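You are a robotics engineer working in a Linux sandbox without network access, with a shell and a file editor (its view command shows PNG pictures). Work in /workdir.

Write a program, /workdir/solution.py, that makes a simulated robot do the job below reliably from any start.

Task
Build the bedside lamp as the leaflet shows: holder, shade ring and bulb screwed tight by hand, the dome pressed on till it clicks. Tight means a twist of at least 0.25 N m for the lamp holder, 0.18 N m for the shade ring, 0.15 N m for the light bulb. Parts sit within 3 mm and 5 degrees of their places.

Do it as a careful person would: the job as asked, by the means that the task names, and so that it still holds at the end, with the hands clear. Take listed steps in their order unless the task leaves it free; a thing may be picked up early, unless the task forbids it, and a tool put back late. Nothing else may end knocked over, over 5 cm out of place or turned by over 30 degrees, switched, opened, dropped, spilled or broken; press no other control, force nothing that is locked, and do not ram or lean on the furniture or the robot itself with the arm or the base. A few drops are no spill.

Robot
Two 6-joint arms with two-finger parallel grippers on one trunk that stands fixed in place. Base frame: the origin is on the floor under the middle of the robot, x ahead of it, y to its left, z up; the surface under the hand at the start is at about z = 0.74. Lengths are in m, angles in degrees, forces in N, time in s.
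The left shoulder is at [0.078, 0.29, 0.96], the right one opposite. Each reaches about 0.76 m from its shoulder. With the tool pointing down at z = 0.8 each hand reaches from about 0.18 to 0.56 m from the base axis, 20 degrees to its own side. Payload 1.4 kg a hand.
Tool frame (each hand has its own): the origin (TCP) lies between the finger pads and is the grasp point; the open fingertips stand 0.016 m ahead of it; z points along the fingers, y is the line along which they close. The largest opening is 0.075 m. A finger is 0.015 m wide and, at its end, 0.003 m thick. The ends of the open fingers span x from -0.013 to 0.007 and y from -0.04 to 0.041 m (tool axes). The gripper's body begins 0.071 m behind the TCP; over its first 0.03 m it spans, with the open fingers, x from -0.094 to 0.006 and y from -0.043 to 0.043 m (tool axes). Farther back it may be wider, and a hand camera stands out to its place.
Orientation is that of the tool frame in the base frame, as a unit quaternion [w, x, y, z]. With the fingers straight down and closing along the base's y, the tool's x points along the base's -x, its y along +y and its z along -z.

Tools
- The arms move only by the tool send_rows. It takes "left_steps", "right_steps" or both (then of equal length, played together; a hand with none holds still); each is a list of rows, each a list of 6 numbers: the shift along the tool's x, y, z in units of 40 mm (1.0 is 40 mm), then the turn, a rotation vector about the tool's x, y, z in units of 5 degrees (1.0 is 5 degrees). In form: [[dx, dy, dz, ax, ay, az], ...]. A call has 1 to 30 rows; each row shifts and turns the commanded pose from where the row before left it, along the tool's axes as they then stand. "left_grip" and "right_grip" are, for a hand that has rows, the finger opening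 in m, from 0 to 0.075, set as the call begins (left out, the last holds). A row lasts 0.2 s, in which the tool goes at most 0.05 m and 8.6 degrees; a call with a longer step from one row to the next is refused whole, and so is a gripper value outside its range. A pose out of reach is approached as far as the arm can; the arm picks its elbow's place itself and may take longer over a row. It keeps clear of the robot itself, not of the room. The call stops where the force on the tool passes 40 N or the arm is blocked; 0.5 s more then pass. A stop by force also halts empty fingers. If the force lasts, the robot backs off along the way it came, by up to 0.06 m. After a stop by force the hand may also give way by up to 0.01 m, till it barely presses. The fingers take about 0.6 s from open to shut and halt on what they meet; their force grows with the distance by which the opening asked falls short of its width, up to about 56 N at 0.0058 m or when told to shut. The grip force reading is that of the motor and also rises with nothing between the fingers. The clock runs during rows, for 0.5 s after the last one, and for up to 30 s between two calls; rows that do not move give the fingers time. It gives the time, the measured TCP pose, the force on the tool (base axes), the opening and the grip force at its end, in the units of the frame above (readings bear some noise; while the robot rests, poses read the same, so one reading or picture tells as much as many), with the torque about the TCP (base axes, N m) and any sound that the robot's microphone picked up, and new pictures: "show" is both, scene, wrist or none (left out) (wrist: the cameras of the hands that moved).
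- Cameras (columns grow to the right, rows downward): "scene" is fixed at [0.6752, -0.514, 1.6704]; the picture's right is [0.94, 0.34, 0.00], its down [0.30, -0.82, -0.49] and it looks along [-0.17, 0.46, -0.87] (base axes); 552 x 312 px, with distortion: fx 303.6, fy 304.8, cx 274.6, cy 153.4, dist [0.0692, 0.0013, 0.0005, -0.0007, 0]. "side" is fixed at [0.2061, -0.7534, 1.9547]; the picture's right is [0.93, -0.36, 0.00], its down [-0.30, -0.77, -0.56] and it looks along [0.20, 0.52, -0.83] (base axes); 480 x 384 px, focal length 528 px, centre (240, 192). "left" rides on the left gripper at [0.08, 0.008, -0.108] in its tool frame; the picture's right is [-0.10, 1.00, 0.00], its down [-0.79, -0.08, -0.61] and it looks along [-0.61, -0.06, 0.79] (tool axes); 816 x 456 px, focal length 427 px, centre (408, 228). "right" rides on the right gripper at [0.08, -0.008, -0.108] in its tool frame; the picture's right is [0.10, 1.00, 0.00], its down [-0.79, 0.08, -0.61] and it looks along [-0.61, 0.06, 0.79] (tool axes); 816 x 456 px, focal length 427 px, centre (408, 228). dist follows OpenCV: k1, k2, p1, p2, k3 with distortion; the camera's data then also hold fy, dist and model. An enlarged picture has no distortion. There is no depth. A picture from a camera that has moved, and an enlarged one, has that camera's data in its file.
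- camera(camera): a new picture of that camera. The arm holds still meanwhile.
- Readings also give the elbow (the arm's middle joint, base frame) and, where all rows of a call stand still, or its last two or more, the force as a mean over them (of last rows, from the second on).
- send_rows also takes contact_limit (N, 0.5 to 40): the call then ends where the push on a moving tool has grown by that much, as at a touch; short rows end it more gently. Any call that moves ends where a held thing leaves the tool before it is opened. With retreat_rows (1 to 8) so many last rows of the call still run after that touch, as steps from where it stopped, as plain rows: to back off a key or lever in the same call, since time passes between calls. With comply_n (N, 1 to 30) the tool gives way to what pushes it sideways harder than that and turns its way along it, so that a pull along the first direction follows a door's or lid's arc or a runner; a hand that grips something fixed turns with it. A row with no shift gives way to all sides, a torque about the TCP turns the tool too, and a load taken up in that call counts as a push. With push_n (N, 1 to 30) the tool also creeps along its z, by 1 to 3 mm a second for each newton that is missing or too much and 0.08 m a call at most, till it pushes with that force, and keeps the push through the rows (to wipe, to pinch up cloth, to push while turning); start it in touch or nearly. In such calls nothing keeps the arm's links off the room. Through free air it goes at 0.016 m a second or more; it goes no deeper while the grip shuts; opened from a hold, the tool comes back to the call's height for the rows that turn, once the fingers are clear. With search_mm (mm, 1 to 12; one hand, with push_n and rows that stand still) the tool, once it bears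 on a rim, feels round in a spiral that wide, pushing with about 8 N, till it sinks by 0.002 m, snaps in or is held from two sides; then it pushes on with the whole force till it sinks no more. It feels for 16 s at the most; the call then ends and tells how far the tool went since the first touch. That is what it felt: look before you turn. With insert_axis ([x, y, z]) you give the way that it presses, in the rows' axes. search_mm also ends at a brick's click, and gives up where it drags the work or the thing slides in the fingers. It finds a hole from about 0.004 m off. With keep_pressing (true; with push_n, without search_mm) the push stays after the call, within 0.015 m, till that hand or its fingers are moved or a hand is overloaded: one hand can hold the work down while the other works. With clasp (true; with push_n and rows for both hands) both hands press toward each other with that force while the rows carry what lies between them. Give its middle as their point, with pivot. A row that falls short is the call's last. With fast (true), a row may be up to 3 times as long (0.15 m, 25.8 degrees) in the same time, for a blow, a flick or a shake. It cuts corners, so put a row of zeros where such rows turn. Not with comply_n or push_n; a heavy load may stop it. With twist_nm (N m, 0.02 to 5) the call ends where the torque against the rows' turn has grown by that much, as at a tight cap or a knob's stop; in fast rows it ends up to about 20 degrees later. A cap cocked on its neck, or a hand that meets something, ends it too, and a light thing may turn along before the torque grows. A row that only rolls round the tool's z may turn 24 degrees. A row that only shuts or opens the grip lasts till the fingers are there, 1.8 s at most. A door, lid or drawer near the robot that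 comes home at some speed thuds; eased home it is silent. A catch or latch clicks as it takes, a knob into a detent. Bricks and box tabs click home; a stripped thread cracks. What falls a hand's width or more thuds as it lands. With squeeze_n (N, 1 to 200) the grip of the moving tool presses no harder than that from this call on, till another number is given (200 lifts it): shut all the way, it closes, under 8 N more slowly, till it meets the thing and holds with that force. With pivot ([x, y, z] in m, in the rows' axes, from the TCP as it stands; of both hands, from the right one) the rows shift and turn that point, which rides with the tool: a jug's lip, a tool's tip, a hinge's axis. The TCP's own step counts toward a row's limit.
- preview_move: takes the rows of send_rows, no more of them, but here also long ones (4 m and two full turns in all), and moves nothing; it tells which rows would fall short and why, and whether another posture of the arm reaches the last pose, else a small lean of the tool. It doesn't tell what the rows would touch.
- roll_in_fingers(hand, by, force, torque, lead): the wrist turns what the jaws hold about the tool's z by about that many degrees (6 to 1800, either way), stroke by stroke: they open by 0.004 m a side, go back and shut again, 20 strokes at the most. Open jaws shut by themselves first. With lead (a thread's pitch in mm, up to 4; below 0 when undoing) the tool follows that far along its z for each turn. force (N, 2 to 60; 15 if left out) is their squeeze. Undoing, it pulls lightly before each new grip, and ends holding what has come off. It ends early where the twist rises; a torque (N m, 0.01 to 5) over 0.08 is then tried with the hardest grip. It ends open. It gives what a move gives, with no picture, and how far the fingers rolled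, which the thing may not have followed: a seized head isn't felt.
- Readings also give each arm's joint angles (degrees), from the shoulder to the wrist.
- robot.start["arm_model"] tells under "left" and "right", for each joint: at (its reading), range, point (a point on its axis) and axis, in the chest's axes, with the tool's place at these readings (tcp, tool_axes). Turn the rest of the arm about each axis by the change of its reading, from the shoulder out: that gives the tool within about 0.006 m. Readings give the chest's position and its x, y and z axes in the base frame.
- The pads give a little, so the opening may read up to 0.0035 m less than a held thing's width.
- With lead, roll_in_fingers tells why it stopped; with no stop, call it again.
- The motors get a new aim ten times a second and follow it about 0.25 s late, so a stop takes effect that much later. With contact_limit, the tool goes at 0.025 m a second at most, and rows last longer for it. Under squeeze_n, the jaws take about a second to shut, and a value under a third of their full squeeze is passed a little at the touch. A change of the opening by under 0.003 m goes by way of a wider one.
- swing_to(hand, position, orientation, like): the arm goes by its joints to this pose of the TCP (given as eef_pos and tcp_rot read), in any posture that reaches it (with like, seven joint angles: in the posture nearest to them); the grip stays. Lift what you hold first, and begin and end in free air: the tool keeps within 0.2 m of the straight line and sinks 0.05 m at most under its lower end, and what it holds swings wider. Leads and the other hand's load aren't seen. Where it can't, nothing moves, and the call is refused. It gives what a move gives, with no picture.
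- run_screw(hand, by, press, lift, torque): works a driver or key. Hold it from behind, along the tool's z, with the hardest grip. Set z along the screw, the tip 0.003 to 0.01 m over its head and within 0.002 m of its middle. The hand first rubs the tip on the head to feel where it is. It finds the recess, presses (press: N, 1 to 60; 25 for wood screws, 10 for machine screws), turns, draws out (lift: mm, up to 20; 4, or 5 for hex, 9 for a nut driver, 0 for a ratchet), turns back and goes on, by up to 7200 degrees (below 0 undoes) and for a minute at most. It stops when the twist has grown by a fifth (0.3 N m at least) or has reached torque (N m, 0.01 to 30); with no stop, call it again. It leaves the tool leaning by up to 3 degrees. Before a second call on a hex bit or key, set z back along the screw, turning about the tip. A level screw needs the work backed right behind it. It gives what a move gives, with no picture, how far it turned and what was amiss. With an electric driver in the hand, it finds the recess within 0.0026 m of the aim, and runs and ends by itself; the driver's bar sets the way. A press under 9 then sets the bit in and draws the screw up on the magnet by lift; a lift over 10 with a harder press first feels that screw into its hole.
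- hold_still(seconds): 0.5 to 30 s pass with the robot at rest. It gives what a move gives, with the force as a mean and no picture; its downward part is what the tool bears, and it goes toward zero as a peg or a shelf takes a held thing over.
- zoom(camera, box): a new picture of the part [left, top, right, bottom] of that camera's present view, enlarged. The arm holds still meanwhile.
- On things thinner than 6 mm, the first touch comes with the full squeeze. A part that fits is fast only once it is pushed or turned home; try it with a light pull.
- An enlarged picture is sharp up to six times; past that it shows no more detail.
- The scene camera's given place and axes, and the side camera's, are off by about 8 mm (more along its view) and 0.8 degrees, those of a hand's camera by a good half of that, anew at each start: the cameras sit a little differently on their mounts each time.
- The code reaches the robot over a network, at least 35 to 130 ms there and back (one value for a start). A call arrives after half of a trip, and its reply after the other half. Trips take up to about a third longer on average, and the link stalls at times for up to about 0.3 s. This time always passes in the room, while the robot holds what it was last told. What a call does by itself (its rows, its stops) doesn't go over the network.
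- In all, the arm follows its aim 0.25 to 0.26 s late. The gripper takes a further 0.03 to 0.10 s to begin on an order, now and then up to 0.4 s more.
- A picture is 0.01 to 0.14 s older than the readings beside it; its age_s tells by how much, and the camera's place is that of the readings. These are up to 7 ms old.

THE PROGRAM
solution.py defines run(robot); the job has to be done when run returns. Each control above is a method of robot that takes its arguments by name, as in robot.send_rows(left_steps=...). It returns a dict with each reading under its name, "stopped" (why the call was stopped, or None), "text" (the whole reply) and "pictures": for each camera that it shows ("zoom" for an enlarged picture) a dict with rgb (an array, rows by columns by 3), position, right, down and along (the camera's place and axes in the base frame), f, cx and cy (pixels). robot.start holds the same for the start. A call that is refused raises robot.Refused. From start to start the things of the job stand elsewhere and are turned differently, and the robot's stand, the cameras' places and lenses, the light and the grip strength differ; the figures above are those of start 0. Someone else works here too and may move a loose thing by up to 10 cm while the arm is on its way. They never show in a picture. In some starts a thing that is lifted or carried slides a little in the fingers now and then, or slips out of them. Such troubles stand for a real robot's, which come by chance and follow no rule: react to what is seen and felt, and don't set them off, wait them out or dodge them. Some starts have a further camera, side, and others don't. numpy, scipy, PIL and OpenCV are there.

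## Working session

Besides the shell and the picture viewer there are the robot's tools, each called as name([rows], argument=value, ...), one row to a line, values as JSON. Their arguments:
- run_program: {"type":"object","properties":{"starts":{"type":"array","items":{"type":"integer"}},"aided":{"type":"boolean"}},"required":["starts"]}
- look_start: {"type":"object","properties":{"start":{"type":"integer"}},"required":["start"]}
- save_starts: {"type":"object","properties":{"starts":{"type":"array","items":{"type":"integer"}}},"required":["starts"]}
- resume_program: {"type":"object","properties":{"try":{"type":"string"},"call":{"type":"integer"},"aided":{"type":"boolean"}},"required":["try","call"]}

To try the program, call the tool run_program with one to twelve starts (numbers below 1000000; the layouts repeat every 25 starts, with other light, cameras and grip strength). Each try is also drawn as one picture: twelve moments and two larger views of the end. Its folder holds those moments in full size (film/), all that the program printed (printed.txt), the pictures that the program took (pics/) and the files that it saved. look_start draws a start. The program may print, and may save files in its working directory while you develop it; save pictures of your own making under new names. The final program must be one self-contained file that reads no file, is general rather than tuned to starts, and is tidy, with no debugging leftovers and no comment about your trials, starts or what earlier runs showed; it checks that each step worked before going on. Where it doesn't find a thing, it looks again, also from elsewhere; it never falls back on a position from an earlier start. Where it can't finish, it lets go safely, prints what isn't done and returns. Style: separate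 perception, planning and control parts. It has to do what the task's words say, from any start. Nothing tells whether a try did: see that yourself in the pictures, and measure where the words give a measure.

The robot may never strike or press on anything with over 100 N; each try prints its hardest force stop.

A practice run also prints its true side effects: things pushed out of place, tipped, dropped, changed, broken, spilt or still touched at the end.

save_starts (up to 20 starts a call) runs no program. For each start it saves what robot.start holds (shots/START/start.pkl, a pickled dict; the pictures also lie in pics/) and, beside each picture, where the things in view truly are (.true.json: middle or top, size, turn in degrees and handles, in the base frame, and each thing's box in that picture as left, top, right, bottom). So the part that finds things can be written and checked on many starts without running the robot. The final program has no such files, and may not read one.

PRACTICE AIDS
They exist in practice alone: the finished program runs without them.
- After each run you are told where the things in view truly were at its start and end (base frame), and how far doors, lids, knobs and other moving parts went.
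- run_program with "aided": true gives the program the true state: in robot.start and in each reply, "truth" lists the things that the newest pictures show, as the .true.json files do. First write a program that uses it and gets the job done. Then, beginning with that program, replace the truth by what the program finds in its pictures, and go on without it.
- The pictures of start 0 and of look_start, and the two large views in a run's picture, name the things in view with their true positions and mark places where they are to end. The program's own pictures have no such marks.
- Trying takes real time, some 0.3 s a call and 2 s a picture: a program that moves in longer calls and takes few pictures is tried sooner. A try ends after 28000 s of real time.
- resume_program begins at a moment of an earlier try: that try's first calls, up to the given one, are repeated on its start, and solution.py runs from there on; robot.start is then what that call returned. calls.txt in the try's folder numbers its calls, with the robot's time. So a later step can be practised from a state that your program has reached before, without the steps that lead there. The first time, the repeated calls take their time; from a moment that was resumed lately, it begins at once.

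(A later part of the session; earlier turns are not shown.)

```bash
cd /workdir && cat src/e_job.py
```

```text
# ======================================================================================
# The job
# ======================================================================================

class Step:
    """One step of the leaflet. Heights are those of the part's underside, in millimetres above the table.

    The part is led in, at its own height tip, over a mouth of the lamp, and is caught once it has sunk by lead_in;
    watch is the elevation from which the other camera sees that. It comes to lie at rest and has to end at seat.
    A part that is screwed has a thread's lead per turn, and the twist (N m) from which on it is tight.
    """

    def __init__(self, number, name, mouth, rest, seat=None, pitches=(30, 40, 20, 46, 10, 0, 49, 52, 58),
                 tip=0, lead_in=3, watch=12, squeeze=20, lead=0, twist=0):
        self.number, self.name, self.pitches, self.watch, self.squeeze, self.twist = number, name, pitches, watch * DEG, squeeze, twist
        self.mouth, self.rest, self.seat, self.tip, self.lead_in, self.lead = np.array([mouth, rest, seat or rest, tip, lead_in, lead]) * MM


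STEPS = [Step(1, "cover", 142, 2, pitches=(44, 50, 36, 28, 20, 55), tip=18, lead_in=3.5, watch=8, squeeze=35),
         Step(2, "collar", 142, 36),
         Step(3, "sleeve", 142, 47),
         Step(4, "bead", 142, 87),
         Step(5, "collar", 142, 111),
         Step(6, "spacer", 142, 122),
         Step(7, "holder", 142, 138, 132, lead_in=2.5, lead=1.5, twist=0.25),
         Step(8, "shade", 175.6, 148, pitches=(20, 35, 5, 46, 52), watch=10, squeeze=45),
         Step(9, "ring", 175.6, 158, 151, lead_in=3.7, watch=24, lead=2, twist=0.18),
         Step(10, "bulb", 175.6, 163, 152, pitches=(30, 40, 20, 50, 10, 58, 66), lead_in=6, watch=24, lead=3.6, twist=0.15),
         Step(11, "dome", 188, 182, 181, pitches=(40, 30, 50, 20, 60), lead_in=1, watch=8, squeeze=45)]
ANY_PITCH = (30, 40, 20, 46, 10, 49, 52, -20, -30, -40, 80, -80, 100, -100)
HEADLONG_PITCHES = (45, -30, 55, -20, 30, 0)
SEATED = 2.5 * MM
LOOK_SHIFTS = np.array([(0, 0, 0), (-0.06, -0.15, 0), (-0.06, 0.15, 0), (0.08, 0, 0)])
DRAG_PULL, DRAG_LIFT = 4.0, 3.5
RUNNING_TWIST = 0.08
TIGHT_MARGIN = 0.1


class Job:
    def __init__(self, robot):
        self.robot = robot
        self.hands = [Hand(robot, Rig(robot.start, side)) for side in SIDES]
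        self.calibration = Calibration([hand.rig for hand in self.hands])
        self.loose, self.lamp, self.ground, self.scene_pose = [], [], Ground(), None

    # ---- Knowing where things are ----

    @property
    def bases(self):
        return np.array([hand.rig.base for hand in self.hands])

    @property
    def carrier(self):
        return next((hand for hand in self.hands if hand.held is not None), None)

    @property
    def clicked(self):
        """Whether a click has been heard since the last part was picked up."""
        return any(hand.clicked for hand in self.hands)

    def finders(self, views):
        """Finders for the places within reach; once the things have been seen, for those not far from where they stood."""
        places = workspace(self.bases, 4 * MM)
        return [Finder(view, places[self.ground.depth(places) > -0.2] if self.lamp else places) for view in views]

    def partner(self, hand):
        return self.hands[hand is self.hands[0]]

    def things(self, *but):
        return [thing for thing in self.loose + self.lamp if thing not in but]

    def missing(self):
        """The names of the things whose places are not known."""
        names = ["foot", "stand"] + [step.name for step in STEPS]
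        for thing in self.things() + [hand.held for hand in self.hands if hand.held is not None]:
            names.remove(thing.name)
        return names

    def look(self, hand, target=None):
        view, partner = hand.look(target), self.partner(hand)
        view.blinds += [partner.body, Limb(partner.rig.frames(partner.joints))] if target is None else [partner.body]
        return view

    def scene_view(self, choice=0):
        """An enlarged picture from the scene camera, with the arms out of its way."""
        whole = self.robot.start["pictures"]["scene"]
        for hand in self.hands:
            self.goto(hand, out_of_sight(hand.rig, whole["position"])[choice])
        size = np.array(whole["rgb"].shape[1::-1])
        corners = grid([0, 0.3075, 0.615], [0, 0.3075, 0.615], [0])[:, :2]
        boxes = [np.concatenate([corner * size, (corner + 0.385) * size]) for corner in corners]
        view = View(mosaic([self.robot.zoom(camera="scene", box=box.astype(int).tolist())["pictures"]["zoom"] for box in boxes]))
        view.position, view.axes = self.scene_pose or (view.position, view.axes)
        view.blinds = [Limb(hand.rig.frames(hand.joints)) for hand in self.hands]
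        return view

    def hand_views(self, hand, middle):
        """Pictures of the table round a point, taken by a hand's camera from several sides."""
        views = []
        for joints in survey_postures(hand.rig, middle * [1, 1, 0] + UP * TABLE):
            if self.space(hand).clearance(joints, OPEN)[0] > 0.025:
                self.goto(hand, joints, grip=OPEN, rest=4)
                views.append(self.look(hand))
        self.park(hand)
        return views

    def survey(self):
        """Finds the things, and learns the errors of the arms and their cameras from them."""
        self.loose = []
        for choice in (0, 2, 4):
            scene = self.scene_view(choice)
            self.loose += find(self.finders([scene]), [[on_table(name)] for name in self.missing()], self.loose)
            log('scene', [t.name for t in self.loose], 'missing', self.missing()); snap(scene, self.loose, 'scene')  #dev
            if len(self.loose) >= 9:
                break
        if len(self.loose) < 4:
            raise Trouble("the parts are not to be seen")
        middle = np.mean([thing.position for thing in self.loose], 0)
        views = [view for hand in self.hands for view in self.hand_views(hand, middle)]
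        self.calibrate(views)
        align_view(scene, self.loose)
        self.scene_pose = scene.position, scene.axes
        self.take_stock(views + [scene])

    def calibrate(self, views):
        """Learns the errors of the arms and their cameras, and the things' places, from rough guesses of these."""
        for hand in self.hands:
            own = [view for view in views if view.rig is hand.rig]
            find_fingers(hand.rig, own)
            for number, view in enumerate(own):
                view.refresh()
                if number < 2:
                    align_view(view, self.loose)
                self.learn(view, [10 * MM, 10 * MM, 4 * MM])
        for sightings in self.calibration.sightings.values():
            sightings.clear()
        for view in views:
            view.refresh()
            self.learn(view, 3 * MM, rounds=0)
        self.calibration.solve(6)

    def learn(self, view, spread=1.5 * MM, rounds=4):
        """Improves the calibration with the loose things that a view shows."""
        for thing in self.loose:
            fit = Fit(view, [thing], spread, self.things(thing))
            if fit.count > 25 and fit.support > 0.58 and not thing.tumbled:
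                self.calibration.add(thing, fit)
        self.calibration.solve(rounds)
        view.refresh()

    def take_stock(self, views):
        """Forgets the loose things that the views do not bear out, and looks for all that are missing."""
        for view in views:
            view.refresh()
        finders = self.finders(views)
        log('credit', [(t.name, round(float(credit(finders, t, self.things(t))), 2)) for t in self.loose])  #dev
        self.loose = [thing for thing in self.loose if not thing.tumbled and credit(finders, thing, self.things(thing)) > 0.48]
        self.loose += find(finders, [[on_table(name)] for name in self.missing()], self.things())
        self.loose += find(finders, [lying_poses(name) for name in self.missing() if name in LYING], self.things())
        if self.lamp and self.missing():
            self.loose += find(finders, [leaning_poses(name) for name in self.missing() if name != "stand"], self.things())
            finders = [finder.on_top_of(self.things()) for finder in finders]
            self.loose += find(finders, [[on_table(name)] + lying_poses(name) for name in self.missing()], self.things())
        stands = [thing for thing in self.loose if thing.name == "stand"]
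        for thing in list(self.loose):
            if thing.name == "bulb" and any(length(stand.position - thing.position) < 0.015 for stand in stands):
                thing.position[2] = TABLE + 5 * MM
            if thing.name == "foot":
                self.loose.remove(thing)
                self.lamp = [thing.moved(thing.position)]
        if self.things():
            self.ground.extend(self.things(), self.bases)
        log('STOCK missing', self.missing(), stock_errors(self)); [snap(v, self.things(), 'stock') for v in views]  #dev

    def look_round(self, step, middle):
        """Finds out anew where the lamp stands, whether the step's part is on it, and where the other things are."""
        views = [view for hand in self.hands if hand.held is None for view in self.hand_views(hand, middle)]
        sightings = []
        if self.lamp:
            finders, base = self.finders(views), self.lamp[:2][-1]
            if credit(finders, base, self.things(base)) < 0.55:
                for found in find(finders, [[base.shifted(-base.position * [1, 1, 0])]], []):
                    self.shift_lamp(found.position - base.position)
            for view in views:
                self.place_lamp(view)
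            if not self.carrier and (len(self.lamp) > step.number or step.name in self.missing()):
                sightings = [self.sight(view, step) for view in views] + [self.sight_from_side(hand, step) for hand in self.hands]
        views.append(self.scene_view())
        height = agreed_height(sightings)
        self.lamp = self.lamp[:step.number] + ([] if height is None else [self.on_lamp(step.name, height)])
        self.take_stock(views)

    def shift_lamp(self, shift):
        self.lamp = [thing.shifted(shift * [1, 1, 0]) for thing in self.lamp]

    def place_lamp(self, view):
        """Takes the lamp's place from a view, if that shows it well."""
        fit = Fit(view, self.lamp, [4 * MM, 4 * MM, 0.7 * MM], self.loose)
        log('  lamp', (fit.thing.position - self.lamp[0].position) * 1000, round(fit.support, 2), fit.count)  #dev
        if fit.support > 0.55 and fit.count > 60:
            self.shift_lamp(fit.thing.position - self.lamp[0].position)

    def sight(self, view, step):
        """The height at which the step's part on the lamp suits a view best, and the support for that; None if the view cannot tell."""
        lamp = Fit(view, self.lamp[:step.number], [2 * MM, 2 * MM, 1 * MM], self.loose + [self.on_lamp(step.name, step.seat)])
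        best = None
        for height in np.linspace(step.seat, step.mouth, int((step.mouth - step.seat) / 0.016 + 1.5)) if lamp.support > 0.45 else ():
            aside = (1.5 if height > step.mouth - MM else 0.7) * MM
            fit = Fit(view, [Thing(step.name, lamp.thing.at(height))], [aside, aside, 4 * MM], self.loose + lamp.things)
            if fit.count > 30 and (best is None or fit.support > best.support + 0.05):
                best = fit
        log('  height', step.name, best and ((best.thing.position - lamp.thing.at(step.seat)) * 1000, round(best.support, 2), best.count), round(lamp.support, 2), lamp.count); snap(view, lamp.things + ([best.thing] if best else []), step.name + '_seat')  #dev
        return best and (best.thing.position[2] - lamp.thing.position[2], best.support)

    def sight_from_side(self, watcher, step):
        """The same, as a hand's camera shows it from low down."""
        point = self.on_lamp(step.name, step.seat).middle
        return self.sight(self.look(watcher, point), step) if self.watch(watcher, point, step.watch, np.ones(3)) else None

    def refit(self, view, thing, guess, spread):
        """Finds a known thing near a guess. The foot is fitted together with what it carries."""
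        group = self.lamp if thing is self.lamp[0] else [thing]
        riders = [rider.shifted(guess.position - thing.position) for rider in group[1:]]
        fit = Fit(view, [guess] + riders, spread, self.things(*group), 1e-5 if guess.upright else 3 * DEG)
        log('  refit', thing.name, (fit.thing.position - guess.position) * 1000, round(fit.support, 2), fit.count); snap(view, fit.things, thing.name + '_near')  #dev
        if fit.support < 0.45:
            raise Trouble("the %s is not where it was" % thing.name)
        return fit.thing

    def check_grip(self, hand, view, pivot=None):
        """Finds how the held part lies in the fingers."""
        if not hand.grips:
            raise Trouble("the %s is not in the fingers" % hand.held.name)
        fit = fit_in_hand(view, hand.load, self.lamp, pivot)
        log('  inhand', (fit.thing.within(*hand.pose).middle - hand.held.middle) * 1000, np.cross(hand.held.axis, fit.thing.within(*hand.pose).axis) / DEG, 'sup', round(fit.support, 2), fit.count, 'gap', hand.opening * 1000)  #dev
        if fit.support < 0.4:
            snap(view, [fit.thing], hand.held.name + '_held')  #dev
            raise Trouble("the %s is not seen in the fingers" % hand.held.name)
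        hand.held = fit.thing.within(*hand.pose)
        return fit

    # ---- Getting about ----

    def space(self, hand):
        """A hand's room as things are."""
        partner = self.partner(hand)
        loads = [] if partner.held is None else [partner.load]
        return Space(hand.rig, self.things() + loads, self.ground.wall, partner.rig.frames(partner.joints))

    def working_space(self, hand, *but):
        """A hand's room while the other is parked. The lamp counts only with its wide parts if it is among those left out."""
        left_out = [thing.cloud for thing in self.lamp if thing in but and thing.name == "shade"]
        rims = [cloud[length((cloud - self.lamp[0].position)[:, :2]) > 0.056] for cloud in left_out]
        return Space(hand.rig, self.things(*but), np.vstack([self.ground.wall] + rims), self.partner(hand).rig.frames(PARKED))

    def park(self, hand):
        if np.abs(hand.joints - PARKED).max() > 5 * DEG:
            self.goto(hand, PARKED, alone=True)

    def goto(self, hand, joints, alone=False, **options):
        """Travels on a free way; the other arm is parked first if that makes room."""
        partner, opening = self.partner(hand), max(hand.opening, options.get("grip", 0))
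        arms_only = Space(hand.rig, [], np.zeros((0, 3)), partner.rig.frames(partner.joints))
        if not alone and partner.held is None and arms_only.clearance(np.linspace(hand.joints, joints, 8), OPEN, table=False).min() < 0.03:
            self.park(partner)
        for _ in range(3):
            stopped = hand.travel(self.space(hand).route(hand.joints, joints, opening, hand.held), **options)
< truncated lines 270-495 >
...@ hand.pose[1]
        return point - rotation @ hand.held.at(height), rotation

    def measure(self, hand, step, mouth, watcher):
        """Lets one hand's camera tell where the lamp's mouth is from the held part."""
        if watcher is hand:
            view = self.look(hand)
            part = self.check_grip(hand, view, step.tip)
        else:
            view = self.look(watcher, (mouth.point - UP * 0.06 + hand.load.middle) / 2)
            part = Fit(view, [hand.load], 2.5 * MM, self.things(), 1 * DEG, step.tip)
        tip = hand.load.at(step.tip)
        shift = part.point + mouth.point - tip - self.lamp[0].at(step.mouth)
        spread = np.sqrt(np.diag(mouth.covariance)) + 0.7 * MM
        lamp = Fit(view, [thing.shifted(shift) for thing in self.lamp], spread, self.loose + [part.thing], 0.6 * DEG, step.mouth)
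        if min(part.support, lamp.support) > 0.45 and lamp.count > 20:
            mouth.sight(tip, part, lamp)
        log('    view', 'own' if watcher is hand else 'obs', (part.point - lamp.point) * 1000, 'sup', round(part.support, 2), part.count, round(lamp.support, 2), lamp.count, 'tilt', part.thing.axis[:2] / DEG, '=>', (tip - mouth.point) * 1000, '+-', np.sqrt(np.diag(mouth.covariance)) * 1000, 'true', true_offset(self, step))  #dev
        snap(view, [part.thing] + lamp.things, step.name + ('_own' if watcher is hand else '_obs'))  #dev

    def watch(self, watcher, point, elevation, doubt):
        """Moves a hand's camera to where it sees a point from low down. Tells whether there is such a place."""
        post = self.space(watcher).lookout(point, elevation, doubt, self.loose, watcher.joints)
        if post is not None:
            self.goto(watcher, post, alone=True, grip=OPEN, rest=3)
        return post is not None

    def gauge(self, hand, step, mouth, posted=True):
        """Measures with both cameras, moving the watching one if need be, until the mouth's place is sure."""
        watcher = self.partner(hand)
        self.measure(hand, step, mouth, hand)
        for attempt in range(4):
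            if (attempt or not posted) and not self.watch(watcher, mouth.point, step.watch, mouth.doubt):
                log('NO POST')  #dev
                break
            self.measure(hand, step, mouth, watcher)
            if length(mouth.doubt) < 0.45 * MM:
                return
        if length(mouth.doubt) > 1.5 * MM:
            raise Trouble("the lamp is not seen under the %s" % step.name)

    def lead_in(self, hand, step):
        """Carries the held part over the lamp and lets it into its mouth.

        Gives the mouth's place as this arm has it and, for a screwed part, the spins of a first stroke.
        """
        grasp, stops, space = Grasp.of(hand.held, hand.grasp.width), self.stops(step), self.working_space(hand, *self.lamp)
        spins = space.sweep(grasp, stops) if step.twist else None
        choice = space.choose(grasp, stops, spins[:2] if step.twist else None)
        if choice is None:
            raise Trouble("the %s cannot be brought to the lamp" % step.name)
        self.goto(hand, choice[2][0], rest=3)
        log('MATE', step.name, choice[2][1] / DEG)  #dev
        mouth = Estimate(self.lamp[0].at(step.mouth), 3 * MM)
        self.gauge(hand, step, mouth, posted=False)
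        for tolerance in np.array([1.1, 0.9, 0.8, 0.8, 0.8]) * MM:
            for _ in range(6):
                offset, line = hand.load.at(step.tip) - mouth.point, hand.fall / hand.fall[2]
                upright = hand.load.axis[2] > np.cos(2.2 * DEG)
                if upright and length(offset - line * offset[2]) < tolerance and 0.5 * MM < offset[2] < 9 * MM:
                    break
                before = hand.pose[0]
                position, rotation = self.upright_pose(hand, mouth.point + line * np.clip(offset[2], 4 * MM, 6 * MM), step.tip)
                if length(position - before) > 6 * MM:
                    hand.slide(position, rotation)
                hand.settle(position, rotation, 0.73 * tolerance, 2.5 * MM, hand.held.at(step.tip), line)
                log('  settled', short(hand))  #dev
                mouth.blur(0.15 * MM + 0.02 * length(hand.pose[0] - before))
                self.gauge(hand, step, mouth)
            hand.sink(offset[2] + step.lead_in + 2 * MM)
            log('  sunk', (hand.load.at(step.tip) - mouth.point) * 1000, short(hand))  #dev
            mouth.blur(0.25 * MM)
            self.gauge(hand, step, mouth)
            if mouth.point[2] - hand.load.at(step.tip)[2] > step.lead_in - 0.5 * MM:
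                return mouth.point, spins
            hand.sink(-12 * MM)
            mouth.blur(1.5 * MM)
            self.gauge(hand, step, mouth)
        raise Trouble("the %s did not go on" % step.name)

    def lower(self, hand, step, mouth):
        """Lets the held part down along the lamp's axis to where it rests, or as far as the stem leaves the hand room."""
        lowest = max(step.rest + (-1 if step.twist else 1) * MM, step.mouth - deepest(hand.held, 5 * MM))
        goal = mouth + UP * (lowest - step.mouth)
        for point in np.linspace(hand.load.position, goal, int(length(goal - hand.load.position) / 0.03) + 2)[1:]:
            stopped = hand.slide(*self.upright_pose(hand, point * UP + goal * [1, 1, 0], 0), pace=4 * MM)
            log('  down', (hand.load.position - point) * 1000, short(hand), TT(self, step.name))  #dev
            if stopped or hand.load.position[2] > point[2] + 12 * MM:
                self.take_off(hand, mouth)
                raise Trouble("the %s sticks" % step.name)
        log('  drop', (lowest - step.rest) * 1000)  #dev

    def take_off(self, hand, mouth):
        """Lifts the held part off the lamp."""
        hand.relax()
        hand.slide(*self.upright_pose(hand, mouth + UP * 8 * MM, 0), pace=4 * MM)
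        self.lamp.pop()

    def regrasp(self, step):
        """Takes hold of the part on the lamp. Gives the hand and, for a screwed part, the spins that it can go through."""
        part, best = self.lamp[-1], None
        stops = [part, self.on_lamp(step.name, max(step.seat, step.mouth - 0.08))]
        for hand in self.hands:
            space = self.working_space(hand, *self.lamp)
            for grasp in grasps_for(step.name, step.pitches):
                spins = space.sweep(grasp, stops) if step.twist else []
                choice = space.choose(grasp, stops, spins[:2] if step.twist else None)
                if choice and (len(spins) > 4 or not step.twist) and (best is None or choice[0] + 0.3 * len(spins) > best[0]):
                    best = choice[0] + 0.3 * len(spins), hand, grasp, choice[1], spins
        if best is None:
            raise Trouble("no hand can take hold of the %s on the lamp" % step.name)
        _, hand, grasp, spin, spins = best
        self.park(self.partner(hand))
        self.lamp[-1] = self.reach_for(hand, part, part, grasp, spin)
        self.take(hand, self.lamp[-1], grasp, step.squeeze)
        return hand, spins

    def stroke(self, hand, step, spins, goal, push=0.0):
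        """Turns the held part clockwise through the spins; it ends early if the twist passes a goal twice running or the hand strays.

        Gives the spin reached and the twist that lasted.
        """
        grasp, twists = Grasp.of(hand.held, hand.grasp.width), [0.0, 0.0]
        spin = spins[0] + wrap(bearing(np.cross(hand.pose[1][:, 1], UP)) - spins[0])
        while spin > spins[-1] + DEG and min(twists[-2:]) < goal:
            if push or twists[-1] > 0.6 * goal:
                angle = np.clip((goal - twists[-1]) * 30, 3, 5) * DEG
            else:
                angle = (16 if self.lamp[-1].position[2] > TABLE + step.seat + 1.5 * MM else 9) * DEG
            angle = min(angle, spin - spins[-1])
            hand.wind(grasp, self.lamp[-1].shifted(-UP * 1.5 * MM), spin, spin - angle, step.lead, push)
            self.lamp[-1] = self.lamp[-1].shifted(-UP * step.lead * angle / (2 * np.pi))
            spin -= angle
            twists.append(hand.torque[2] - RUNNING_TWIST)
            if push or twists[-1] > 0.06: log('    tw %.0f %.2f' % (spin / DEG, twists[-1]), (hand.load.position - self.lamp[-1].position) * 1000, hand.sag / DEG, short(hand), TT(self, 'foot', step.name)); kd(hand)  #dev
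            if length((hand.load.position - self.lamp[-1].position)[:2]) > 16 * MM:
                log('!! off axis')  #dev
                break
        log('  stroke %.0f z %.1f' % ((spins[0] - spin) / DEG, (self.lamp[-1].position[2] - TABLE) * 1000), *['%.0f' % (t * 100) for t in twists[2:]], (hand.load.position - self.lamp[-1].position) * 1000, 't', hand.reply['clock'], TT(self, step.name))  #dev
        return spin, max(np.minimum(twists[1:], twists[:-1]))

    def screw(self, step, seated):
        """Screws the part on the lamp down, stroke by stroke, and pulls it tight with a fresh grip, pressing the foot on the table."""
        hand, spins = self.regrasp(step)
        grasp, turned = hand.grasp, 0.0
        while turned < 2 * np.pi * ((step.rest - step.seat) / step.lead + 3):
            goal = step.twist + TIGHT_MARGIN if seated else 0.1
            spin, twist = self.stroke(hand, step, spins[:12] if seated else spins, goal, 8.0 if seated else 0.0)
            if twist > step.twist + (0.05 if seated else TIGHT_MARGIN):
                return hand
            turned += 2 * np.pi if seated and twist > 0.1 else spins[0] - spin
            if twist > 0.1 and not seated:
                spins = spins[max(len(spins) // 2 - 5, 0):]
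            seated = twist > 0.1
            self.release(hand)
            hand.wind(grasp, self.lamp[-1], spin, spins[0], rest=3)
            self.lamp[-1] = self.close_in(hand, self.lamp[-1], self.lamp[-1], grasp, spins[0])
            self.take(hand, self.lamp[-1], grasp, step.squeeze)
        raise Trouble("the %s does not come tight" % step.name)

    def press(self, hand, step):
        """Presses the held part straight down, harder and harder, till it clicks."""
        for _ in range(12):
            if self.clicked or hand.bear_down(3):
                break
            log('  press', hand.load.position * 1000, hand.load.axis[:2] / DEG, hand.sag / DEG, short(hand), TT(self, 'foot', 'shade', step.name)); kd(hand)  #dev
        log('  pressed', hand.clicked, hand.load.position * 1000, short(hand), TT(self, 'foot', 'shade', step.name))  #dev
        if not self.clicked:
            raise Trouble("the %s did not click" % step.name)

    def check_seat(self, hand, step):
        """Looks whether the part sits at its place; if the first look leaves a doubt, the other hand looks from low down."""
        self.lamp[-1] = self.on_lamp(step.name, step.seat)
        view = self.look(hand)
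        self.place_lamp(view)
        height = agreed_height([self.sight(view, step)])
        if height is None or abs(height - step.seat) > 0.7 * SEATED:
            height = agreed_height([self.sight_from_side(self.partner(hand), step)]) or height
        log('SEAT', step.name, height and (height - step.seat) * 1000, 't', hand.reply['clock'], TT(self, 'foot', step.name))  #dev
        if height is None or abs(height - step.seat) > SEATED:
            raise Trouble("the %s is not seen at its place" % step.name)

    # ---- The steps ----

    def perform(self, step):
        if not self.lamp:
            raise Trouble("the foot is not to be found")
        if step.twist and len(self.lamp) > step.number and self.lamp[-1].position[2] > TABLE + step.rest + 2 * SEATED:
            self.take_off(self.regrasp(step)[0], self.lamp[-1].position * [1, 1, 0] + UP * (TABLE + step.mouth))
        if len(self.lamp) == step.number:
            if step.number <= 3 and not (self.carrier or step.name in self.missing() or any(thing.tumbled for thing in self.loose)):
                self.bring_near(last_chance=step.number == 3)
            hand = self.carrier or self.pick(step)
            mouth, spins = self.lead_in(hand, step)
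            self.lamp.append(Thing(step.name, mouth + UP * (step.rest - step.mouth)))
        elif step.twist:
            hand = None
        elif (step.rest == step.seat or self.clicked) and abs(self.lamp[-1].position[2] - TABLE - step.seat) < SEATED:
            self.lamp[-1] = self.on_lamp(step.name, step.seat)
            return
        else:
            hand = self.regrasp(step)[0]
            mouth = self.lamp[-1].position * [1, 1, 0] + UP * (TABLE + step.mouth)
        if hand:
            self.lower(hand, step, mouth)
        if step.twist:
            seated = False
            if hand:
                self.park(self.partner(hand))
                seated = self.stroke(hand, step, spins, 0.1)[1] > 0.1
                self.let_go(hand)
            hand = self.screw(step, seated)
        elif step.rest > step.seat:
            self.press(hand, step)
        self.let_go(hand)
        self.check_seat(hand, step)

    def free_hands(self, step, keep):
        """Gets the hands clear of everything. A part that is not yet on the lamp is kept in hand, or else put down."""
        for hand in self.hands:
            hand.grip(0 if hand.held is not None else min(hand.opening, OPEN), step.squeeze)
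            if hand.grips and hand.held.name != "foot" and len(self.lamp) == step.number:
                hand.slide(hand.pose[0] + UP * 0.025)
            else:
                if hand.held is not None:
                    self.release(hand)
                if self.space(hand).clearance(hand.joints, hand.opening)[0] < 0.02:
                    hand.back_off()
        for hand in sorted(self.hands, key=lambda hand: hand.held is not None):
            if hand.held is not None and not (keep and hand.holds_well):
                self.put_down(hand)
            self.park(hand)

    def build(self):
        """Goes through the steps. Gives those that are not done."""
        for step in STEPS:
            for attempt in range(5):
                try:
                    if not self.scene_pose:
                        self.survey()
                    elif attempt:
                        self.free_hands(step, keep=attempt % 2)
                        self.look_round(step, self.ground.middle + LOOK_SHIFTS[attempt - 1])
                    self.perform(step)
                    break
                except (Trouble, self.robot.Refused) as trouble:
                    print("Step %d (%s): %s." % (step.number, step.name, trouble))
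                    on_trouble(self, step, trouble)  #dev
            else:
                return STEPS[step.number - 1:]
        return []


def run(robot):
    job = Job(robot)
    undone = job.build()
    try:
        job.free_hands((undone or STEPS[-1:])[0], keep=False)
    except (Trouble, robot.Refused) as trouble:
        print("The hands are not clear: %s." % trouble)
    print("Not done: " + ", ".join(step.name for step in undone) + "." if undone else "The lamp is built.")
```

```bash
cd /workdir && sed -n 266,498p src/e_job.py
```

```text
        if not alone and partner.held is None and arms_only.clearance(np.linspace(hand.joints, joints, 8), OPEN, table=False).min() < 0.03:
            self.park(partner)
        for _ in range(3):
            stopped = hand.travel(self.space(hand).route(hand.joints, joints, opening, hand.held), **options)
            if stopped:
                raise Trouble("the %s arm did not get there, %s" % (hand.side, stopped.split(";")[0]))
            if hand.held is not None or not hand.recount():
                return
            log('RECOUNT', hand.side, (hand.joints - joints) / DEG)  #dev

    # ---- Picking up and letting go ----

    def plan_pick(self, hands, things, grasps, step=None):
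        """The hand, thing, grasp and spin that suit the picking and, given a step, the work at the lamp as well; or None."""
        stops, best = step and self.stops(step), None
        ways_up = [(thing, thing) for thing in things] + [(thing, thing.moved(thing.at(thing.shape.height), -thing.axis))
                                                          for thing in things if thing.name in REVERSIBLE and thing.lying]
        for hand in hands:
            there = self.working_space(hand, *self.lamp)
            for grasp in grasps:
                later = there.choose(grasp, stops) if step else [0]
                merit = later and later[0] + (0.3 * min(len(there.sweep(grasp, stops)), 20) if step and step.twist else 0)
                for thing, guess in ways_up if later else ():
                    now = self.working_space(hand, thing).choose(grasp, [guess, guess.shifted(UP * 0.04)])
                    if now and (best is None or now[0] + merit > best[0]):
                        best = now[0] + merit, hand, thing, guess, grasp, now[1]
        return best and best[1:]

    def reach_for(self, hand, thing, guess, grasp, spin, up=UP):
        """Brings the open fingers round a thing, from its open side. Gives the thing as this hand sees it."""
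        self.goto(hand, hand.rig.solve(*standoff(hand.rig, *grasp.poses(guess, spin), up))[0], grip=grasp.opening, rest=3)
        log('REACH', thing.name, hand.side, 'cost', grasp.cost, 'q', hand.joints / DEG, 't', hand.reply['clock'])  #dev
        view, before = self.look(hand), thing.position.copy()
        self.learn(view)
        guess = self.refit(view, thing, guess.shifted(thing.position - before), np.array([4, 4, 4 if thing.tumbled else 2]) * MM)
        position, rotation = grasp.poses(guess, spin)
        hand.slide(position + retreat(rotation, up) * 10 * MM + up * 2 * MM, rotation, rest=3)
        return self.close_in(hand, thing, guess, grasp, spin)

    def close_in(self, hand, thing, guess, grasp, spin):
        """Looks at a thing from just off the grasp, and moves into the grasp."""
        seen = self.refit(self.look(hand), thing, guess, 2 * MM)
        position, rotation = grasp.poses(seen, spin)
        if length(position - hand.pose[0]) > 4 * MM:
            hand.slide(position + UP * MM, rotation, pace=3 * MM)
        hand.settle(position, rotation, across=1.2 * MM, upright=1 * MM)
        log('  at', (hand.pose[0] - position) * 1000, short(hand))  #dev
        return seen

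    def take(self, hand, thing, grasp, squeeze):
        """Shuts the fingers on a thing that they stand round."""
        hand.grip(0, squeeze)
        hand.held, hand.grasp = thing.within(*hand.pose), grasp
        hand.held.position[1] = grasp.held(thing).position[1]
        if not hand.grips:
            log('  gap', short(hand))  #dev
            self.release(hand)
            raise Trouble("the fingers missed the %s" % thing.name)

    def pick(self, step):
        """Picks up the step's part. If it cannot go straight to the lamp, or slides in the fingers, it is laid down and taken anew."""
        for _ in range(6):
            things = [thing for thing in self.loose if thing.name == step.name]
            plan = things and self.plan_pick(self.hands, things, grasps_for(step.name, step.pitches), step)
            if plan:
                hand = self.lift(*plan, step.squeeze)
                if hand.holds_well:
                    return hand
                log('SLID', step.name)  #dev
                self.put_down(hand)
            elif not (things and (self.move_aside(things) or self.make_room(things))):
                break
        raise Trouble("no %s is found that a hand can take" % step.name)

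    def move_aside(self, things, avoid=()):
        """Moves one of some things of a kind to a free and handy spot. Tells whether a hand could take one."""
        hands = [hand for hand in self.hands if len(free_places(things[0], [*self.things(), *avoid], self.ground, hand.rig.base)) > 1]
        name, headlong = things[0].name, things[0].axis[2] < -0.5
        plan = self.plan_pick(hands, things, headlong_grasps(name, HEADLONG_PITCHES) if headlong else grasps_for(name, ANY_PITCH))
        if plan:
            hand = self.lift(*plan, 45 if plan[3].width < 15 * MM else 30)
            self.put_down(self.hand_over(hand) if headlong and name not in LYING else hand, avoid)
        return bool(plan)

    def make_room(self, things):
        """Moves a part that hems in one of some things of a kind. Tells whether there was one."""
        places = np.array([thing.middle for thing in things])
        gaps = {other: gaps_at(places, things[0].shape.radius, [other]).min()
                for other in self.loose if other.name not in (things[0].name, "stand", "bulb")}
        return any(self.move_aside([other]) for other in sorted(gaps, key=gaps.get) if gaps[other] < 0.03)

    def plan_handover(self, giver, taker):
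        """The giver's joint readings, and the taker's grasp and spin, for passing a part on in the air."""
        name, best = giver.held.name, None
        own, room = Grasp.of(giver.held, giver.grasp.width), self.working_space(giver)
        for thing in handover_poses(name, giver.rig.base, taker.rig.base):
            offer = room.choose(own, [thing, thing.shifted(-thing.axis * 0.05)])
            if offer and room.clearance(offer[2][0], giver.opening, giver.held)[0] > 0.025:
                space = Space(taker.rig, self.things(), self.ground.wall, giver.rig.frames(offer[2][0]))
                for grasp in grasps_for(name, (44, 20, 0)):
                    choice = space.choose(grasp, [thing, thing.shifted(thing.axis * 0.05)])
                    if choice and (best is None or offer[0] + choice[0] > best[0]):
                        best = offer[0] + choice[0], offer[2][0], grasp, choice[1]
        if best is None:
            raise Trouble("the %s cannot be turned over" % name)
        return best[1:]

    def hand_over(self, giver):
        """Passes a part that is held by its underside to the other hand, which takes it by its top. Gives that hand."""
        taker = self.partner(giver)
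        joints, grasp, spin = self.plan_handover(giver, taker)
        self.goto(giver, joints, rest=3)
        self.check_grip(giver, self.look(giver))
        thing = giver.load
        log('HANDOVER', giver.side, thing.middle * 1000, thing.axis * 100, giver.joints / DEG, short(giver), TT(self, thing.name))  #dev
        self.take(taker, self.reach_for(taker, thing, thing, grasp, spin, thing.axis), grasp, 45)
        self.release(giver)
        giver.back_off(-thing.axis)
        self.park(giver)
        log('  handed', taker.load.middle * 1000, taker.load.axis * 100, short(taker), TT(self, thing.name))  #dev
        self.check_grip(taker, self.look(taker))
        return taker

    def lift(self, hand, thing, guess, grasp, spin, squeeze):
        seen = self.reach_for(hand, thing, guess, grasp, spin)
        hand.clicked = self.partner(hand).clicked = False
        self.take(hand, seen, grasp, squeeze)
        self.loose.remove(thing)
        position, rotation = hand.pose
        for _ in range(2):
            hand.slide(position + UP * 0.035, rotation, rest=3)
            if hand.pose[0][2] > position[2] + 0.03:
                break
        log('  up', (hand.pose[0] - position) * 1000, 'strain', hand.sag / DEG, short(hand))  #dev
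        self.check_grip(hand, self.look(hand))
        return hand

    def release(self, hand):
        hand.relax()
        hand.grip(hand.grasp.opening)
        hand.held = None

    def let_go(self, hand):
        self.release(hand)
        hand.back_off()

    def put_down(self, hand, avoid=()):
        """Sets the held part on a free spot of the table: upright, or lying so that it can be taken from its top, or else on its head."""
        grasp, space, name = Grasp.of(hand.held, hand.grasp.width), self.working_space(hand), hand.held.name
        for place in free_places(hand.load, [*self.things(), *avoid], self.ground, hand.rig.base)[:30]:
            options = []
            for model in [on_table(name)] + lying_poses(name) + [on_table(name, -UP)] * (name in HEADLONG):
                stops = [model.shifted(place + UP * 0.04), model.shifted(place)]
                now = space.choose(grasp, stops)
                again = now and (space.choose(grasps_for(name, [58])[0], stops) if model.lying else [100 if model.upright else -100])
                options += [(now[0] + again[0], stops[1], *now[1:])] if again else []
            if options:
                _, thing, spin, joints = max(options, key=lambda option: option[0])
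                self.goto(hand, joints[0], rest=3)
                for height in (8 * MM, 0):
                    hand.slide(*grasp.poses(thing.shifted(UP * height), spin), pace=4 * MM)
                self.let_go(hand)
                self.loose.append(thing)
                log('PUT', name, thing.middle * 1000, thing.axis * 100, TT(self, name))  #dev
                return
        raise Trouble("there is no room to put the %s down" % name)

    # ---- Sliding the foot to where both arms reach it ----

    def bring_near(self, last_chance):
        """Drags the foot as near as the things allow. At the last chance to do so, things that hem it in are moved aside."""
        for _ in range(7):
            foot = self.lamp[0]
            plan = self.plan_drag(dragging_way(foot, self.loose, self.ground, self.bases))
            if plan:
                self.drag(*plan)
                continue
            if not last_chance or length((self.bases - foot.position)[:, :2]).min() < 0.52:
                return
            ways = {thing: dragging_way(foot, [other for other in self.loose if other is not thing], self.ground, self.bases)
                    for thing in self.loose if thing.name in PINCHES}
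            hindrances = sorted((thing for thing in ways if len(ways[thing])), key=lambda thing: awkwardness(ways[thing], self.bases)[-1])
            if not any(self.move_aside([thing], [Thing("cover", place) for place in ways[thing]]) for thing in hindrances):
                return

    def plan_drag(self, way):
        """The hand, grasp and spin that serve for the longest first stretch of a way, and that stretch."""
        while len(way) > 2:
            stops, best = [self.lamp[0].moved(place) for place in np.vstack([way[:-1:3], way[-1]])], None
            for hand in self.hands:
                space = self.working_space(hand, *self.lamp)
                for grasp in grasps_for("foot", (35, 45, 25, 53, 60, 66)):
                    choice = space.choose(grasp, stops)
                    if choice and (best is None or choice[0] > best[0]):
                        best = choice[0], hand, grasp, choice[1], way
            if best:
                return best[1:]
            way = way[:int(0.7 * len(way))]
        return None

    def drag(self, hand, grasp, spin, way):
        log('DRAG', hand.side, way[0] * 1000, way[-1] * 1000, len(way))  #dev
        self.park(self.partner(hand))
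        self.take(hand, self.reach_for(hand, self.lamp[0], self.lamp[0], grasp, spin), grasp, 45)
        (position, rotation), start = hand.pose, hand.load.at(0.06)
        pulls = np.vstack([np.zeros(3), DRAG_PULL * unit(np.gradient(way, axis=0)[1:]) + DRAG_LIFT * UP])
        for place, change in zip(way[1:], np.diff(pulls, axis=0)):
            strain = hand.sag + hand.strain_for(change)
            stopped = hand.slide(position + (place - start) * [1, 1, 0], rotation, pace=5 * MM, rest=1, strain=strain)
            self.shift_lamp(hand.load.at(0.06) - self.lamp[0].position)
            log('  dragged', (self.lamp[0].position - place) * 1000, (hand.pose[0] - position)[2] * 1000, hand.load.axis[:2] / DEG, hand.sag / DEG, short(hand), TT(self, 'foot'))  #dev
            if stopped or not hand.grips:
                raise Trouble("the foot did not follow the hand")
        self.let_go(hand)
        self.place_lamp(self.look(hand))
        log('  foot', self.lamp[0].position * 1000, TT(self, 'foot'))  #dev

    # ---- Putting a part on the lamp ----

    def on_lamp(self, name, height):
        return Thing(name, self.lamp[0].at(height))

    def stops(self, step):
        """The part above the lamp, at its mouth, and as far down as it is carried."""
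        top, entry = max(thing.at(thing.shape.height)[2] for thing in self.lamp[:step.number]) - TABLE, step.mouth - step.tip
        return [self.on_lamp(step.name, height) for height in (top + 0.015, entry, max(step.rest, entry - 0.08))]

    def upright_pose(self, hand, point, height):
        """The tool's pose that stands the held part upright, with its own height at a point."""
        rotation = turn_onto(hand.load.axis, UP) @ hand.pose[1]
        return point - rotation @ hand.held.at(height), rotation

    def measure(self, hand, step, mouth, watcher):
```

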